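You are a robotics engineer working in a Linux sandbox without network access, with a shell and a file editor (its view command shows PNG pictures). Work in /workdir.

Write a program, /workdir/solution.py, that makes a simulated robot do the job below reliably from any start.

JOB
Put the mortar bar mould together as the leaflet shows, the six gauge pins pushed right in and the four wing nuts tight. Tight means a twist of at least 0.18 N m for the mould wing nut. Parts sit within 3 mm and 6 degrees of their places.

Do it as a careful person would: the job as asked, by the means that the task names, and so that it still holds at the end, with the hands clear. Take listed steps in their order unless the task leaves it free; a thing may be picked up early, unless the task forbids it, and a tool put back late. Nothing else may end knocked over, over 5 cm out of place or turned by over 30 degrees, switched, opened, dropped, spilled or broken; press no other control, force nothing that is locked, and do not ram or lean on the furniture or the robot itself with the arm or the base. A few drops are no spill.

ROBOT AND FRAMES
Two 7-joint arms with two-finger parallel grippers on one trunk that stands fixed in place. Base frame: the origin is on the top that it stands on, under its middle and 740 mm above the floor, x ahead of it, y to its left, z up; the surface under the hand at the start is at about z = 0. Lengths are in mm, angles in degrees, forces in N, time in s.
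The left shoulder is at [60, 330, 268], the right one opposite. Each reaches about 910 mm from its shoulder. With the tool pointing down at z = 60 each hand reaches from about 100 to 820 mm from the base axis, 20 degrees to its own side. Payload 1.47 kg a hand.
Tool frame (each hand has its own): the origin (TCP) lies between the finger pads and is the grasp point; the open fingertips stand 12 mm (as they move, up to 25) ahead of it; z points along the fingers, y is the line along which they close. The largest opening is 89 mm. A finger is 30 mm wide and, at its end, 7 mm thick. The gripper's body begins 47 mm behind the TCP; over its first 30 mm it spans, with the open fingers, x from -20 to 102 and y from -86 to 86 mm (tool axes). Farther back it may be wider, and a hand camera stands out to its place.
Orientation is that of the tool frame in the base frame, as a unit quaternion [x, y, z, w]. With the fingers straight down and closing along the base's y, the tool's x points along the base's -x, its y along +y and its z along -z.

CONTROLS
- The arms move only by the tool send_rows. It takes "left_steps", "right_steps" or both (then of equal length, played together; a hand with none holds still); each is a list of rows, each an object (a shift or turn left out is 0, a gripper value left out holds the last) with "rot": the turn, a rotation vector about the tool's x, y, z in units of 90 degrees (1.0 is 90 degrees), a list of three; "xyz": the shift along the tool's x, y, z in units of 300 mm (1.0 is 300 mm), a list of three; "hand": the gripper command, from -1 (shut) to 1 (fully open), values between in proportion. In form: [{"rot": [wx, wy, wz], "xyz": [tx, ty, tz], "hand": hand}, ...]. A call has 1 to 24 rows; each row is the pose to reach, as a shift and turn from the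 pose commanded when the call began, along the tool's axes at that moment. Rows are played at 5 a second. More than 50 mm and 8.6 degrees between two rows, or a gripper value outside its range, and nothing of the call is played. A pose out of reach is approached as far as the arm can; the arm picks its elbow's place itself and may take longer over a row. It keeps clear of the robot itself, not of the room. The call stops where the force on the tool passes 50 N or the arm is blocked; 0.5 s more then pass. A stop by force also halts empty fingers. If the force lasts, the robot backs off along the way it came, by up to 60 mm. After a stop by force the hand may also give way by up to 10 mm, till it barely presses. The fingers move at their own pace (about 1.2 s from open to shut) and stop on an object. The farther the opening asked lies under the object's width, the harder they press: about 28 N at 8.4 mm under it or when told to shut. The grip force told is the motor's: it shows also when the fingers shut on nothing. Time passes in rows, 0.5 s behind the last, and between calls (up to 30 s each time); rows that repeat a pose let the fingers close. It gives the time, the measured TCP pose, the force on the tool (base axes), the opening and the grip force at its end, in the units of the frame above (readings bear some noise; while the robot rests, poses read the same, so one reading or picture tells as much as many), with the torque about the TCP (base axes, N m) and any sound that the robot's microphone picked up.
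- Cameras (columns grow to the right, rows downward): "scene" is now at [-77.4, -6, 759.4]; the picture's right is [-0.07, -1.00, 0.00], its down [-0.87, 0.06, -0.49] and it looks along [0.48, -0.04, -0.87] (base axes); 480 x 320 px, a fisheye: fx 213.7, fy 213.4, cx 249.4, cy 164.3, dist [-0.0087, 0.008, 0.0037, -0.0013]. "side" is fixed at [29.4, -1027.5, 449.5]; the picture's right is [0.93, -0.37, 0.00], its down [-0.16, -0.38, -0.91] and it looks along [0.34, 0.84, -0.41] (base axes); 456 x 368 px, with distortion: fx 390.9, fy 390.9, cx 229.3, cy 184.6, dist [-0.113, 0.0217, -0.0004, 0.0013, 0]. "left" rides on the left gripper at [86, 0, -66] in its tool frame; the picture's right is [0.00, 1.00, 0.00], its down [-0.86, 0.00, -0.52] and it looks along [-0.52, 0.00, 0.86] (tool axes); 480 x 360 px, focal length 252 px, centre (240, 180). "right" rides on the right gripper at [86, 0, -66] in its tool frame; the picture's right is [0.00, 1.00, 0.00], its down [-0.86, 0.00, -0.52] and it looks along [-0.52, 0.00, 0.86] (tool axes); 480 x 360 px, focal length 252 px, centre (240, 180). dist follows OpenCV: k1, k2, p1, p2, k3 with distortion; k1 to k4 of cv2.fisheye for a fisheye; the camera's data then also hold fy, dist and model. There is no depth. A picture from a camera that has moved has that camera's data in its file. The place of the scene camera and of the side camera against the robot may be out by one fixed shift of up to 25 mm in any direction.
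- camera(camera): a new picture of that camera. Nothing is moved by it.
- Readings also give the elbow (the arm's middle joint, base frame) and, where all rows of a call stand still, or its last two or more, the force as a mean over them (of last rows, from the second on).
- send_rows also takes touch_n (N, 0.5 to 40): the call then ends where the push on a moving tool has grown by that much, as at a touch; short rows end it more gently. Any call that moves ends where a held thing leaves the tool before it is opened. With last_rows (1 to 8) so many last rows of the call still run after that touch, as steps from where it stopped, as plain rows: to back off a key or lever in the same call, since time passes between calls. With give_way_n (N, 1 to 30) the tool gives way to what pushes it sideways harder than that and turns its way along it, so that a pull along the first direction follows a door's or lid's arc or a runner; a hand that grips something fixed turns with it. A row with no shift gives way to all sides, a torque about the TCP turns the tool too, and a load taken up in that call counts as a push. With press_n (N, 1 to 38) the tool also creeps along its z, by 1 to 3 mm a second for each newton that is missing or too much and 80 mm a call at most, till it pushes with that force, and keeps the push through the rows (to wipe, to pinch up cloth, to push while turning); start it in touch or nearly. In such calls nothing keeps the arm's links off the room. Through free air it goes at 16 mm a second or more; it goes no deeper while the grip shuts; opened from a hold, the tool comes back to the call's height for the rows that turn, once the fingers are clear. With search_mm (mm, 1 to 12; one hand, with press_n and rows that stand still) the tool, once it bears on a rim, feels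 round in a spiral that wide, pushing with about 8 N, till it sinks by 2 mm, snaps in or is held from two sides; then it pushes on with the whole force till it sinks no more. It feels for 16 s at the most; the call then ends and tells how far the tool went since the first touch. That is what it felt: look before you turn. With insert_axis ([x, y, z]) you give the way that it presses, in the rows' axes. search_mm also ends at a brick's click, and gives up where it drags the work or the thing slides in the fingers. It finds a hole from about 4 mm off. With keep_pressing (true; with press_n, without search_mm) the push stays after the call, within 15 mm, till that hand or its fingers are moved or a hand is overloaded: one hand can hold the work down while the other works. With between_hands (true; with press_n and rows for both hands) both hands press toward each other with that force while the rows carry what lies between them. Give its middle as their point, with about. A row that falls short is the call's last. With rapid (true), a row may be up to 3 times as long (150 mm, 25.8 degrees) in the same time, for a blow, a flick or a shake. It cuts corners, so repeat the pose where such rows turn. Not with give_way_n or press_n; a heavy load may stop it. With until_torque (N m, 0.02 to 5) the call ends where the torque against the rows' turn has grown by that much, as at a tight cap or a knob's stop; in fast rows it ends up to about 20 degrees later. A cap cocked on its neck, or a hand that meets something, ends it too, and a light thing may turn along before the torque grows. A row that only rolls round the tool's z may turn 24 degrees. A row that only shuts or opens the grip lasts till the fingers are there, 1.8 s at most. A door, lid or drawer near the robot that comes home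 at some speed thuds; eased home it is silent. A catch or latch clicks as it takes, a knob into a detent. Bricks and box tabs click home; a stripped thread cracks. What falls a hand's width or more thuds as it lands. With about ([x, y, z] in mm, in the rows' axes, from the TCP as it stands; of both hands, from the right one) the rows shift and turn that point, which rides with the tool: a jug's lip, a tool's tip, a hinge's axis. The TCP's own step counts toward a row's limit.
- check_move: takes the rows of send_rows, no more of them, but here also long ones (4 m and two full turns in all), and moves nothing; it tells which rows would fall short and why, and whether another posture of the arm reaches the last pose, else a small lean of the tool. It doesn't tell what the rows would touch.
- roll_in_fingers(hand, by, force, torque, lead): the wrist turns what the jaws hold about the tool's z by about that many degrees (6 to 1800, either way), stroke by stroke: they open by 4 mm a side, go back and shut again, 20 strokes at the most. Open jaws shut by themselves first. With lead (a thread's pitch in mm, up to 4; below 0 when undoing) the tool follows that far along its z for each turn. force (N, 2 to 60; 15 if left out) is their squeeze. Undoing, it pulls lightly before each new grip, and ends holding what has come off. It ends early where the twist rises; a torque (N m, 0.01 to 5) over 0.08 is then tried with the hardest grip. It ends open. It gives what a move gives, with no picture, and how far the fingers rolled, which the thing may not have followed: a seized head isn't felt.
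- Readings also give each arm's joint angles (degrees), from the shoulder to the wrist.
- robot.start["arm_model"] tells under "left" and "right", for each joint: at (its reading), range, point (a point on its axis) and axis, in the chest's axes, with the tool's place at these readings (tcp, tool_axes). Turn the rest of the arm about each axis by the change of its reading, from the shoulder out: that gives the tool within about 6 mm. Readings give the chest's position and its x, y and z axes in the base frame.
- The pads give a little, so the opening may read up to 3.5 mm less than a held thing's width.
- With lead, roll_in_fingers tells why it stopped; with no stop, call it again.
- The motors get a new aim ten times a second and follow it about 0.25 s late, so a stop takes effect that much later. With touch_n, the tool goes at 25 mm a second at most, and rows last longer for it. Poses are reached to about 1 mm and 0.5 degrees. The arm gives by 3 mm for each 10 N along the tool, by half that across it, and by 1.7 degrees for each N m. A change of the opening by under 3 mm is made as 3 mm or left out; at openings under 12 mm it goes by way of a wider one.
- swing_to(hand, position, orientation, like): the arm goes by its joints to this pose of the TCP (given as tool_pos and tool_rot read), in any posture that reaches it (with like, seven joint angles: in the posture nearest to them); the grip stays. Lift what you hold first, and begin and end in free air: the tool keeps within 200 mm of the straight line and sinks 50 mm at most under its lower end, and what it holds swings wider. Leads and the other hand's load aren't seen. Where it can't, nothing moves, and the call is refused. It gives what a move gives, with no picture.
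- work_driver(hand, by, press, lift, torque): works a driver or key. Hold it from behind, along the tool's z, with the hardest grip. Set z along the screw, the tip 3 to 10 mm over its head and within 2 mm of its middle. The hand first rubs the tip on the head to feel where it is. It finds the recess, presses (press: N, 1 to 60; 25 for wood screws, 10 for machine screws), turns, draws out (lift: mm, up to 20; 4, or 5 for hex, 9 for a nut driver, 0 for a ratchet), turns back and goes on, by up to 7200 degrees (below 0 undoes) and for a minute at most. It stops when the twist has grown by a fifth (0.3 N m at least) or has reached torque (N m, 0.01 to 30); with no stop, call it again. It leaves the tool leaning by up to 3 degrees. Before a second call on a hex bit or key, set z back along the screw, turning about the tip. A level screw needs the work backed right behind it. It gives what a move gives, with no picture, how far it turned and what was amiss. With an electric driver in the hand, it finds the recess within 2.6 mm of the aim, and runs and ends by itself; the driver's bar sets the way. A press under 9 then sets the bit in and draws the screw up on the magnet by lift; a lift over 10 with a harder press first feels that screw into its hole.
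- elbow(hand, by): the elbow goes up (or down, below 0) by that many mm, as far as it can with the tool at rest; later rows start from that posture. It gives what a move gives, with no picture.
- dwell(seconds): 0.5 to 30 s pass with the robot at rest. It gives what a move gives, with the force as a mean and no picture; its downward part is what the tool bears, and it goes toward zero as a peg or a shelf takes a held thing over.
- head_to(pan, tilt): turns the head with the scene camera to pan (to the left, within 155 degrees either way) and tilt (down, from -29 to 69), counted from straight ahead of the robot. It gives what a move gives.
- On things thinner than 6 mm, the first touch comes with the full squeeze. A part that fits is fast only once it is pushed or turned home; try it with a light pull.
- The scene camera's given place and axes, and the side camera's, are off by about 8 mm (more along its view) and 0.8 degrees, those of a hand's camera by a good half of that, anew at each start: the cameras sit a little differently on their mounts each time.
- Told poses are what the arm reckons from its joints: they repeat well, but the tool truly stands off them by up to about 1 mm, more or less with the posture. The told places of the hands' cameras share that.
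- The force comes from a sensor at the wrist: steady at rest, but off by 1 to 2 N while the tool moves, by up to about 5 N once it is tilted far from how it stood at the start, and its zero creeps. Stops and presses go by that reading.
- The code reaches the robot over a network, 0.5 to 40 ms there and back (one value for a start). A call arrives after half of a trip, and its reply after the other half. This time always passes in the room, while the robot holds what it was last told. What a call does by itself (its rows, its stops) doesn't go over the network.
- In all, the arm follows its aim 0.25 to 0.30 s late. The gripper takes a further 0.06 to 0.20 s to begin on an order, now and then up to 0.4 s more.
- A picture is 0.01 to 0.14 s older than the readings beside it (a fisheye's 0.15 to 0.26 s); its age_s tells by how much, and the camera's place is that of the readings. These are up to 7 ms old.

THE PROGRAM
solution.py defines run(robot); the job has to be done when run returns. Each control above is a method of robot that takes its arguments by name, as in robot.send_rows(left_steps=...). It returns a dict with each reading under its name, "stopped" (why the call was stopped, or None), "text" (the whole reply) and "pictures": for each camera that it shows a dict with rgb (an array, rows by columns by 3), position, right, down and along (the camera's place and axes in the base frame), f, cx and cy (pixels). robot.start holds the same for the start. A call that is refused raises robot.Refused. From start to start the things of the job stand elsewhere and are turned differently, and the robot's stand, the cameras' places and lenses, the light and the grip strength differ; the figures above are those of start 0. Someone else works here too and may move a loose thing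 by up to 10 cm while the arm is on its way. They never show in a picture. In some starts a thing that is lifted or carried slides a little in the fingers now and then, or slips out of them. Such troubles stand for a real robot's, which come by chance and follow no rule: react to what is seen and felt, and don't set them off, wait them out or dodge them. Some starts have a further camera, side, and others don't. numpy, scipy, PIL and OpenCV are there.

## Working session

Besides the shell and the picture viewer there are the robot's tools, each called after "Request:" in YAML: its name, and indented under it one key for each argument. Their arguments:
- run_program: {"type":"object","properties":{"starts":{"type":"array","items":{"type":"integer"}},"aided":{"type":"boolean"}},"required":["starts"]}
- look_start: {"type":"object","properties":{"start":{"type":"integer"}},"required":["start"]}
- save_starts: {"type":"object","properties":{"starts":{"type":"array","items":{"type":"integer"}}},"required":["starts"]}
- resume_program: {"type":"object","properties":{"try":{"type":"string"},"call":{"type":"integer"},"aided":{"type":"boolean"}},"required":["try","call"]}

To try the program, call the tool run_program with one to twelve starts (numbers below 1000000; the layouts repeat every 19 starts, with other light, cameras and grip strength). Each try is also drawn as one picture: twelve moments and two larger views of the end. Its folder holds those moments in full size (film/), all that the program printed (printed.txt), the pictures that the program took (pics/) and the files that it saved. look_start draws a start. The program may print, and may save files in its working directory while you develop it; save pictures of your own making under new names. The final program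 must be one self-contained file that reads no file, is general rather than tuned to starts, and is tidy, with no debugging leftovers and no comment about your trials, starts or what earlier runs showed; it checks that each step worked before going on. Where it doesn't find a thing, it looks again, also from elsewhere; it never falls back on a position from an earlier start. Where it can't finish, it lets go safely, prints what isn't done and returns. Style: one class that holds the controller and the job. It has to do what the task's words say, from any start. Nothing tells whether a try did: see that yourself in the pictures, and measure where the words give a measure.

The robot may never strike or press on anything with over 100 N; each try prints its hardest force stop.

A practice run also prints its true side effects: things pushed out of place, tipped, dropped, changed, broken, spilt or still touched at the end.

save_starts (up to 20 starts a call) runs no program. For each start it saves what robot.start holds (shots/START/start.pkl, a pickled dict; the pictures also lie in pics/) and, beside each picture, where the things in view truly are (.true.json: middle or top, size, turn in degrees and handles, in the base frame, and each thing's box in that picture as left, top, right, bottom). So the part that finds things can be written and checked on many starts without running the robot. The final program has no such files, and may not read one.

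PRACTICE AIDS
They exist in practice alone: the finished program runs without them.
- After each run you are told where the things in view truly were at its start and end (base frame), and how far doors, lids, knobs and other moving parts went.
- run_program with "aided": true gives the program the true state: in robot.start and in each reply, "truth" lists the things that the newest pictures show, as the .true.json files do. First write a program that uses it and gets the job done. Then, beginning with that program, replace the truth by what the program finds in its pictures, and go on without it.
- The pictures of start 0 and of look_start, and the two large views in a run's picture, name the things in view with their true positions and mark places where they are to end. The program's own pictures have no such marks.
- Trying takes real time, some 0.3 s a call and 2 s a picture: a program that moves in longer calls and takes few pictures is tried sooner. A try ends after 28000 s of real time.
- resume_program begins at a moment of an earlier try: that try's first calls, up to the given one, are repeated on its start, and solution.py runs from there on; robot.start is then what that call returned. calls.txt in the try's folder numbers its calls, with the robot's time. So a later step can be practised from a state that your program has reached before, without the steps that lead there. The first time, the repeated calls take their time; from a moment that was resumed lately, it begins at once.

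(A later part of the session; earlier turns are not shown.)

View /workdir/pics/s.png

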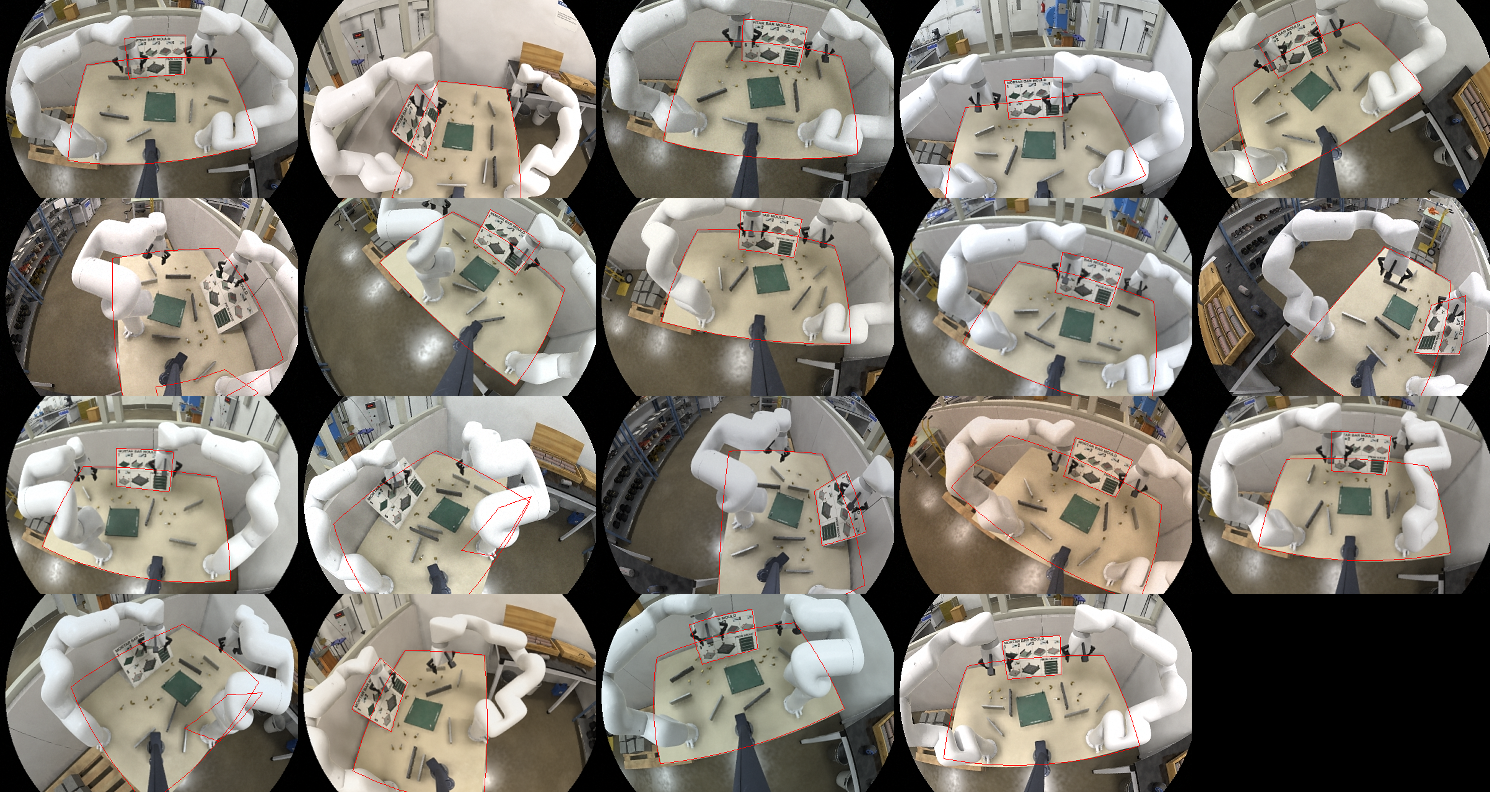

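```bash
cd /workdir; ls; ls dev; wc -l dev/*.py; cat dev/a_geom.py dev/b_shape.py dev/c_fit.py
```

```text
dev
pics
runs
shots
solution.py
start0
sum.txt
tools_sum.py
a_geom.py
b_shape.py
c_fit.py
d_arm.py
dbg.py
e1.py
e2.py
e3.py
e_parts.py
f_find.py
leaf.npy
lib0.py
m1.py
m10.py
m2.py
m3.py
m4.py
m5.py
m6.py
m7.py
m8.py
m9.py
sheet.py
t1.py
   81 dev/a_geom.py
   77 dev/b_shape.py
   93 dev/c_fit.py
   45 dev/d_arm.py
   25 dev/dbg.py
   26 dev/e1.py
   26 dev/e2.py
    7 dev/e3.py
  152 dev/e_parts.py
  307 dev/f_find.py
   56 dev/lib0.py
   13 dev/m1.py
   35 dev/m10.py
   13 dev/m2.py
   43 dev/m3.py
   29 dev/m4.py
   12 dev/m5.py
    5 dev/m6.py
   19 dev/m7.py
   22 dev/m8.py
   14 dev/m9.py
   17 dev/sheet.py
   14 dev/t1.py
 1131 total
"""Assemble the mortar bar mould: end plates, walls, gauge pins and wing nuts, in the leaflet's order."""
import itertools
from types import SimpleNamespace as Bag

import cv2
import numpy as np
from scipy import ndimage
from scipy.spatial.transform import Rotation

# ---------------------------------------------------------------- frames (4 x 4, mm and degrees)

UP = np.array([0.0, 0.0, 1.0])


def unit(v):
    v = np.asarray(v, float)
    return v / np.maximum(np.linalg.norm(v, axis=-1, keepdims=True), 1e-9)


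def wrap(angle, period=360.0):
    return (angle + period / 2) % period - period / 2


def frame(origin=(0, 0, 0), axes=None):
    t = np.eye(4)
    t[:3, 3] = origin
    if axes is not None:
        t[:3, :3] = axes
    return t


def shift(x=0.0, y=0.0, z=0.0):
    return frame((x, y, z))


def turn(x=0.0, y=0.0, z=0.0):
    """The frame turned by a rotation vector."""
    return frame(axes=cv2.Rodrigues(np.radians([float(x), float(y), float(z)]))[0])


def nudge(v):
    """A small shift and turn, given as six numbers."""
    return shift(*v[:3]) @ turn(*v[3:])


def flat(x, y, yaw, z=0.0):
    return shift(x, y, z) @ turn(z=yaw)


def inv(t):
    return frame(-t[:3, :3].T @ t[:3, 3], t[:3, :3].T)


def carry(t, points):
    return np.asarray(points, float) @ t[:3, :3].T + t[:3, 3]


def rotvec(t):
    return Rotation.from_matrix(t[:3, :3]).as_rotvec(degrees=True)


def heading(t):
    return float(np.degrees(np.arctan2(t[1, 0], t[0, 0])))


def gap(a, b):
    return float(np.linalg.norm(a[:3, 3] - b[:3, 3]))


def swing_angle(a, b):
    return float(np.linalg.norm(rotvec(inv(a) @ b)))


def blend(a, b, share):
    t = a @ turn(*(share * rotvec(inv(a) @ b)))
    t[:3, 3] = a[:3, 3] + share * (b[:3, 3] - a[:3, 3])
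    return t


DOWN = turn(x=180)

# ---------------------------------------------------------------- shapes: edges to look for, solids that hide them

def shape(lines=(), solids=(), rods=(), step=3.0):
    """lines: straight edges; solids: convex bodies as planes; rods: (end, end, radius) with an outline."""
    points, tangents, owner = [np.zeros((0, 3))], [np.zeros((0, 3))], [np.zeros(0, int)]
    for i, (a, b) in enumerate(lines):
        a, b = np.array(a, float), np.array(b, float)
        n = max(1, int(round(np.linalg.norm(b - a) / step)))
        points.append(a + np.outer((np.arange(n) + 0.5) / n, b - a))
        tangents.append(np.tile(unit(b - a), (n, 1)))
        owner.append(np.full(n, i))
    return Bag(points=np.vstack(points), tangents=np.vstack(tangents), owner=np.concatenate(owner),
               solids=list(solids), rods=list(rods), step=step)


def loop(corners):
    return list(zip(corners, np.roll(corners, -1, axis=0)))


def ngon(radius, n, phase=0.0):
    a = np.radians(phase) + 2 * np.pi * np.arange(n) / n
    return radius * np.column_stack([np.cos(a), np.sin(a)])


def rect(x0, x1, y0, y1):
    return np.array([(x0, y0), (x1, y0), (x1, y1), (x0, y1)], float)


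def lift(outline, z, t=np.eye(4)):
    return carry(t, np.column_stack([outline, np.full(len(outline), z)]))


def prism_lines(outline, z0, z1, t=np.eye(4)):
    low, high = lift(outline, z0, t), lift(outline, z1, t)
    return loop(low) + loop(high) + list(zip(low, high))


def prism_solid(outline, z0, z1, t=np.eye(4)):
    """The planes (inside: n.p + d < 0) of a convex, anticlockwise outline drawn out along z."""
    side = np.roll(outline, -1, axis=0) - outline
    normals = unit(np.column_stack([side[:, 1], -side[:, 0], np.zeros(len(side))]))
    planes = np.column_stack([normals, -np.sum(normals[:, :2] * outline, axis=1)])
    return np.vstack([planes, (0, 0, 1, -z1), (0, 0, -1, z0)]) @ inv(t)


def placed_solids(body, t):
    back = inv(t)
    return [planes @ back for planes in body.solids]


def hidden(points, eye, solids, margin=-0.25):
    """Which points have one of the solids (grown by margin) between them and the eye."""
    result = np.zeros(len(points), bool)
    for planes in solids:
        start = points @ planes[:, :3].T + planes[:, 3] - margin
        rate = (eye - points) @ planes[:, :3].T
        cut = -start / np.where(np.abs(rate) < 1e-9, 1e-9, rate)
        enter = np.where(rate < 0, cut, 0.0).max(axis=1)
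        leave = np.where(rate >= 0, cut, 1.0).min(axis=1)
        result |= np.maximum(enter, 0.0) < np.minimum(leave, 1.0)
    return result


def outline_samples(body, eye):
    """The body's edge points and directions, with the outlines of its rods as seen from eye."""
    points, tangents, owner = [body.points], [body.tangents], [body.owner]
    for i, (a, b, radius) in enumerate(body.rods):
        a, b = np.array(a, float), np.array(b, float)
        n = max(2, int(round(np.linalg.norm(b - a) / body.step)))
        axis = a + np.outer((np.arange(n) + 0.5) / n, b - a)
        side = unit(np.cross(b - a, eye - a)) * radius
        for k, sign in enumerate((1, -1)):
            points.append(axis + sign * side)
            tangents.append(np.tile(unit(b - a), (n, 1)))
            owner.append(np.full(n, 10000 + 2 * i + k))
    return np.vstack(points), np.vstack(tangents), np.concatenate(owner)

# ---------------------------------------------------------------- pictures and fitting shapes to them

def project(view, points, camera=None):
    local = carry(inv(view.camera if camera is None else camera), points)
    depth = np.maximum(local[..., 2:], 1e-3)
    if view.dist is None:
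        return local[..., :2] / depth * view.f + view.centre
    radius = np.maximum(np.linalg.norm(local[..., :2], axis=-1, keepdims=True), 1e-9)
    angle = np.arctan2(radius, local[..., 2:])
    bent = angle * (1 + sum(k * angle ** (2 * i + 2) for i, k in enumerate(view.dist)))
    return local[..., :2] / radius * bent * view.f + view.centre


def on_plane(view, pixels, z):
    """Where the rays of a hand camera's pixels meet a level plane."""
    pixels = np.asarray(pixels, float)
    rays = np.concatenate([(pixels - view.centre) / view.f, np.ones(pixels.shape[:-1] + (1,))], axis=-1)
    rays = rays @ view.camera[:3, :3].T
    return view.camera[:3, 3] + rays * (z - view.camera[2, 3]) / np.minimum(rays[..., 2:], -1e-3)


def sample(image, pixels, border=cv2.BORDER_REPLICATE):
    """Bilinear values of an image at an array of pixel places."""
    places = np.clip(pixels, -999, 9999).astype(np.float32).reshape(-1, 2)
    count = len(places)
    places = np.vstack([places, np.zeros((-count % 256 or 256 * (count == 0), 2), np.float32)])
    values = cv2.remap(image, places.reshape(-1, 256, 2), None, cv2.INTER_LINEAR, borderMode=border)
    return values.reshape((-1,) + image.shape[2:])[:count].reshape(pixels.shape[:-1] + image.shape[2:])


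def seen_edges(view, body, local, blockers=(), own=False):
    """The edge samples of a body at local (in the camera's frame) that nothing hides."""
    eye = inv(local)[:3, 3]
    points, tangents, owner = outline_samples(body, eye)
    keep = ~hidden(points, eye, body.solids) & (carry(local, points)[:, 2] > 15)
    keep &= ~hidden(carry(local, points), np.zeros(3), blockers, margin=0.6)
    pixels = project(view, carry(local, points), np.eye(4))
    along = project(view, carry(local, points + tangents), np.eye(4)) - pixels
    keep &= np.all((pixels > 2) & (pixels < np.array(view.image.shape[1::-1]) - 3), axis=1)
    keep &= np.linalg.norm(along, axis=1) > 0.25 * view.f[0] / np.maximum(carry(local, points)[:, 2], 1)
    if not own:
        keep &= sample(view.free, pixels) > 0.99
    along = unit(along[keep])
    return Bag(points=points[keep], pixels=pixels[keep], along=along, owner=owner[keep],
               across=along[:, ::-1] * (1, -1))


def find_edges(view, edges, reach):
    """For each edge sample: how far across it the picture's edge lies (px), and that edge's contrast."""
    offsets = np.arange(-reach - 1, reach + 1.01, 0.5)
    places = edges.pixels[:, None] + offsets[None, :, None] * edges.across[:, None]
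    profile = sum(sample(view.image, places + k * edges.along[:, None]) for k in (-1, 0, 1)) / 3
    slope = np.linalg.norm(profile[:, 2:] - profile[:, :-2], axis=2) / np.sqrt(3)
    offsets = offsets[1:-1]
    left, middle, right = slope[:, :-2], slope[:, 1:-1], slope[:, 2:]
    merit = np.where((middle >= left) & (middle > right), np.sqrt(middle), 0.0)
    merit *= np.exp(-0.5 * (offsets[1:-1] / (0.7 * reach)) ** 2)
    best = merit.argmax(axis=1)
    rows = np.arange(len(best))
    a, b, c = left[rows, best], middle[rows, best], right[rows, best]
    found = offsets[1:-1][best] + 0.25 * np.clip((a - c) / np.minimum(a - 2 * b + c, -1e-6), -1, 1)
    return found, np.where(merit[rows, best] > 0, b, 0.0)


def fit(layout, spread, reaches=(6, 4, 3, 2, 1.5)):
    """Find the numbers x (near 0, within about spread) that lay shapes onto the edges in pictures.

    layout(x) lists (view, shape, its frame as seen from the camera, solids in the way, is it the hand itself).
    """
    spread = np.asarray(spread, float)
    x = np.zeros(len(spread))
    for reach in reaches:
        items = layout(x)
        moved = [layout(x + 0.02 * step) for step in np.eye(len(x))]
        jacobian, miss, weight = [], [], []
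        for i, (view, body, local, blockers, own) in enumerate(items):
            edges = seen_edges(view, body, local, blockers, own)
            found, contrast = find_edges(view, edges, reach)
            columns = [project(view, carry(m[i][2], edges.points), np.eye(4)) - edges.pixels for m in moved]
            jacobian.append(np.sum(np.array(columns) * edges.across, axis=2).T / 0.02)
            miss.append(found)
            weight.append(np.clip((contrast - 1.5) / 6, 0, 1))
        jacobian, miss, weight = np.vstack(jacobian), np.concatenate(miss), np.concatenate(weight)
        step = np.zeros(len(x))
        for scale in (1.0, 0.6, 0.4, 0.3):
            w = weight / (1 + ((miss - jacobian @ step) / (scale * reach)) ** 2) ** 2
            normal = jacobian.T @ (jacobian * w[:, None]) + np.diag(1 / spread ** 2)
            step = np.linalg.solve(normal, jacobian.T @ (w * miss) - x / spread ** 2)
        x = x + step
    support = weight * (np.abs(miss - jacobian @ step) < 0.9)
    return Bag(x=x, count=len(miss), score=float(support.sum() / max(len(miss), 10)),
               doubt=np.sqrt(np.diag(np.linalg.inv(normal))))
```

```bash
cd /workdir; cat dev/d_arm.py dev/e_parts.py
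```

```text
# ---------------------------------------------------------------- the arm: kinematics and bulk

def arm_from(model, chest):
    axes, points = carry(frame(axes=chest[:3, :3]), model['axis']), carry(chest, model['point'])
    cross = np.array([np.cross(np.eye(3), a) for a in unit(axes)])
    tool = chest @ frame(model['tcp'], Rotation.from_matrix(np.array(model['tool_axes']).T).as_matrix())
    arm = Bag(at=np.array(model['at'], float), limits=np.array(model['range'], float), axes=unit(axes),
              points=points, cross=cross, tool=tool)
    # Spheres (link, middle, radius), laid out on the arm as it stands with all joints at 0.
    zero = link_frames(arm, np.zeros((1, 7)))[0]
    at_zero = np.array([carry(zero[i], points[i]) for i in range(7)])
    shoulder, elbow, wrist = at_zero[1], at_zero[3], at_zero[5]
    out = np.array([0.0, np.sign(shoulder[1]), 0.0])
    spheres = [(0, shoulder, 52), (1, shoulder - 68 * out, 50), (1, shoulder - 65 * out + 100 * UP, 50),
               (1, shoulder + 140 * UP, 50), (2, shoulder + 220 * UP, 50), (2, elbow, 52),
               (3, elbow + 62 * out, 50), (3, elbow + 62 * out + (-77, 0, 75), 50),
               (3, wrist - 215 * UP, 50), (4, wrist - 140 * UP, 46), (4, wrist - 70 * UP + 45 * out, 42),
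               (4, wrist + 48 * out, 42), (5, wrist, 42)]
    arm.link = np.array([s[0] for s in spheres])
    arm.middles = np.array([carry(inv(zero[s[0]]), s[1]) for s in spheres])
    arm.radii = np.array([s[2] for s in spheres], float)
    return arm


def link_frames(arm, joints):
    """How each link has moved from the model's posture, for many postures at once."""
    angle = np.radians(joints - arm.at)[..., None, None]
    spin = np.eye(3) + np.sin(angle) * arm.cross + (1 - np.cos(angle)) * (arm.cross @ arm.cross)
    links = np.zeros(joints.shape + (4, 4))
    links[..., :3, :3] = spin
    links[..., :3, 3] = arm.points - (spin @ arm.points[..., None])[..., 0]
    links[..., 3, 3] = 1
    for i in range(1, 7):
        links[:, i] = links[:, i - 1] @ links[:, i]
    return links


def tool_frames(arm, joints):
    return link_frames(arm, joints)[:, 6] @ arm.tool


def link_spheres(arm, joints):
    links = link_frames(arm, joints)[:, arm.link]
    return (links[..., :3, :3] @ arm.middles[..., None])[..., 0] + links[..., :3, 3]

# ---------------------------------------------------------------- the parts
# base: origin under its middle, end plates run along y.  bars: origin under the middle, x along them,
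# a plate's grooves face +y.  pin: origin on its axis at the head's shoulder, x to the tip.
# nut: origin under the hub, z along the thread, x along the wings.

BASE_TOP, BAR_HEIGHT, STUD_TOP = 10.0, 40.0, 65.0
MOULD_TOP = BASE_TOP + BAR_HEIGHT
STUDS = [(x, y) for x in (-86.0, 86.0) for y in (-91.0, 91.0)]
GROOVES = (-75.0, -25.0, 25.0, 75.0)
PIN_HOLES = (-50.0, 0.0, 50.0)
HALF = {'plate': (100.0, 6.0), 'wall': (82.5, 5.0)}
COUNT = {'plate': 2, 'wall': 4, 'pin': 6, 'nut': 4}
PIN_LYING = shift(z=7)
NUT_LYING = shift(y=10.5, z=6) @ turn(x=90)
PLACES = {
    'plate': [flat(-86, 0, -90, BASE_TOP), flat(86, 0, 90, BASE_TOP)],
    'wall': [flat(0, y, 0, BASE_TOP) for y in GROOVES],
    'pin': [flat(x, y, 180 * (x > 0), BASE_TOP + 20) for x in (-92, 92) for y in PIN_HOLES],
    'nut': [flat(x, y, 0, MOULD_TOP) for x, y in STUDS],
}


def block(x0, x1, y0, y1, z0, z1):
    return prism_solid(rect(x0, x1, y0, y1), z0, z1)


def base_shape():
    slab = rect(-101.7, 101.7, -107.7, 107.7)
    rods = [((x, y, BASE_TOP + 3), (x, y, STUD_TOP - 2), 2.9) for x, y in STUDS]
    body = shape(prism_lines(slab, 0.2, BASE_TOP), [prism_solid(slab, 0.2, BASE_TOP)], rods, step=4.0)
    body.solids += [prism_solid(ngon(2.9, 6) + stud, BASE_TOP, STUD_TOP) for stud in STUDS]
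    return body


def plate_shape():
    cuts = [x + side * 5.4 for x in GROOVES for side in (-1, 1)]
    outline = [(-99.9, -5.95), (99.9, -5.95), (99.9, 5.95)]
    for x in GROOVES[::-1]:
        outline += [(x + 5.4, 5.95), (x + 5.4, 3), (x - 5.4, 3), (x - 5.4, 5.95)]
    lines = prism_lines(np.array(outline + [(-99.9, 5.95)]), 0.1, 39.9)
    ends = [-99.9] + cuts + [99.9]
    solids = [block(-99.9, 99.9, -5.95, 3, 0.1, 39.9)]
    solids += [block(a, b, -5.95, 5.95, 0.1, 39.9) for a, b in zip(ends[::2], ends[1::2])]
    for x in (-91, 91):
        lines += loop(lift(ngon(3.2, 14) + (x, 0), 39.9))
    for x, y in itertools.product(PIN_HOLES, (-5.95, 5.95)):
        lines += loop(lift(ngon(3.1, 14), 0, shift(x, y, 20) @ turn(x=90)))
    return shape(lines, solids, step=2.5)


def wall_shape():
    outline = rect(-82.4, 82.4, -4.9, 4.9)
    return shape(prism_lines(outline, 0.1, 39.9), [prism_solid(outline, 0.1, 39.9)], step=2.0)


def pin_shape():
    along = turn(y=90)
    head, shaft = ngon(8.0, 6, 30), ngon(3.0, 8)
    body = shape(prism_lines(head, -16, 0, along) + loop(lift(ngon(1.8, 8), 23.8, along)),
                 [prism_solid(head, -16, 0, along), prism_solid(ngon(2.9, 8), 0, 22, along)],
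                 [((1, 0, 0), (21, 0, 0), 2.95)], step=1.2)
    body.brass = [np.vstack([lift(head, z, along) for z in (-16, 0)])]
    body.steel = [np.vstack([lift(shaft, z, along) for z in (0, 23)])]
    return body


def nut_shape():
    wing = np.array([(5.3, 2), (8, 2), (17.4, 11), (18, 17), (16.4, 20.2), (13, 21), (10.4, 19), (5.3, 11)])
    hub = ngon(6.0, 18)
    sides = [turn(x=90), turn(z=180) @ turn(x=90)]
    lines = loop(lift(hub, 0)) + loop(lift(hub, 11)) + loop(lift(ngon(3.0, 12), 11))
    for side, z in itertools.product(sides, (-1.5, 1.5)):
        lines += loop(lift(wing, z, side))[:-1]
    body = shape(lines, [prism_solid(hub, 0, 11)] + [prism_solid(wing, -1.5, 1.5, side) for side in sides],
                 [((0, 0, 0.5), (0, 0, 10.5), 6.0)], step=1.2)
    body.brass = [np.vstack([lift(hub, z) for z in (0, 11)])]
    body.brass += [np.vstack([lift(wing, z, side) for z in (-1.5, 1.5)]) for side in sides]
    body.steel = []
    return body


SHAPES = {'base': base_shape(), 'plate': plate_shape(), 'wall': wall_shape(), 'pin': pin_shape(), 'nut': nut_shape()}
BOXES = {'plate': (-100, 100, -6, 6, 0, 40), 'wall': (-82.5, 82.5, -5, 5, 0, 40),
         'pin': (-16, 24, -8, 8, -7, 7), 'nut': (-18, 18, -6, 6, 0, 21)}


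def middle(kind, pose):
    return carry(pose, np.reshape(BOXES[kind], (3, 2)).mean(axis=1))


# ---------------------------------------------------------------- the gripper, and the robot's fixed parts

CAMERA_MOUNT = shift(86.1, 0, -65.5) @ turn(y=-31.12) @ turn(z=90)
SHOULDERS = {'left': np.array([60.0, 330.0]), 'right': np.array([60.0, -330.0])}
PEDESTALS = {hand: [prism_solid(ngon(52, 8) + xy, 0, 215), prism_solid(ngon(68, 8) + xy, 0, 12),
                    block(xy[0] - 100, xy[0], xy[1] - 25, xy[1] + 25, 0, 50)] for hand, xy in SHOULDERS.items()}
POLE = [prism_solid(ngon(54, 8), 0, 82), block(-95, 82, -26, 26, 78, 116),
        prism_solid(ngon(27, 8), 0, 760, shift(-5, 0, 100) @ turn(y=-15))]


def fingertip(width):
    """How far the fingertips stand ahead of the TCP at an opening."""
    return 24.8 - 55 + np.sqrt(55 ** 2 - ((width - 18) / 2) ** 2)


def finger_shape(width):
    """The stretches of the fingers' outline that the hand camera sees clearly."""
    tip, lines = fingertip(width), []
    for s in (1, -1):
        inner, outer = s * width / 2, s * (width / 2 + 6.9)
        lines += [((-11, inner, tip - 0.6), (11, inner, tip - 0.6)),
                  ((-15.1, inner, tip - 36), (-15.1, inner, tip - 6)),
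                  ((15.1, outer, tip - 19), (15.1, outer, tip - 4)),
                  ((15.1, inner + s * 3.2, tip - 1.5), (15.1, inner + s * 6.2, tip - 1.5))]
    return shape(lines, step=1.0)


def finger_boxes(width):
    """Boxes (x0, x1, y0, y1, z0, z1) round the pads, their ribs and their hinges."""
    tip, y = fingertip(width), width / 2
    boxes = [(-15.2, 15.2, y, y + 7, tip - 41, tip), (-11, 11, y + 5, y + 14, tip - 48, tip - 19),
             (-17, 19, y + 1, y + 22, tip - 70, tip - 41), (-17, 19, y + 8, y + 45, tip - 90, tip - 56)]
    return boxes + [(x0, x1, -y1, -y0, z0, z1) for x0, x1, y0, y1, z0, z1 in boxes]


def box_corners(box):
    return np.array(list(itertools.product(box[0:2], box[2:4], box[4:6])), float)


def hand_spheres(width):
    """Rows of (x, y, z, radius) in the tool's frame that fill the gripper and the wrist."""
    tip, y = fingertip(width), width / 2
    half = [(x, y + 3.5, tip - z, 3.5) for x in (-12.2, -4, 4, 12.2) for z in (3, 12, 22, 33)]
    half += [(0, y + 7, tip - 26, 7), (-6, y + 10, tip - 50, 12), (6, y + 10, tip - 50, 12),
             (0, y + 26, tip - 68, 17), (0, 30, -70, 23), (0, 16, -110, 37)]
    spheres = half + [(x, -v, z, r) for x, v, z, r in half]
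    spheres += [(0, 0, -68, 23), (86, 0, -68, 19), (60, 0, -90, 12), (-40, 0, -84, 20), (-40, 0, -106, 20)]
    return np.array(spheres + [(0, 0, z, 42) for z in (-155, -200, -245)], float)


def load_spheres(kind, grip):
    """The same for a part that is held at grip (its frame in the tool's frame)."""
    if kind in HALF:
        length, radius = HALF[kind]
        rows = [(x, 0, z, radius) for x in np.linspace(radius - length, length - radius, 9) for z in (radius, 34)]
    elif kind == 'pin':
        rows = [(-8, 0, 0, 7), (8, 0, 0, 3), (21, 0, 0, 3)]
    else:
        rows = [(0, 0, 6, 6), (-14, 0, 16, 4), (14, 0, 16, 4)]
    rows = np.array(rows, float)
    return np.column_stack([carry(grip, rows[:, :3]), rows[:, 3]])
```

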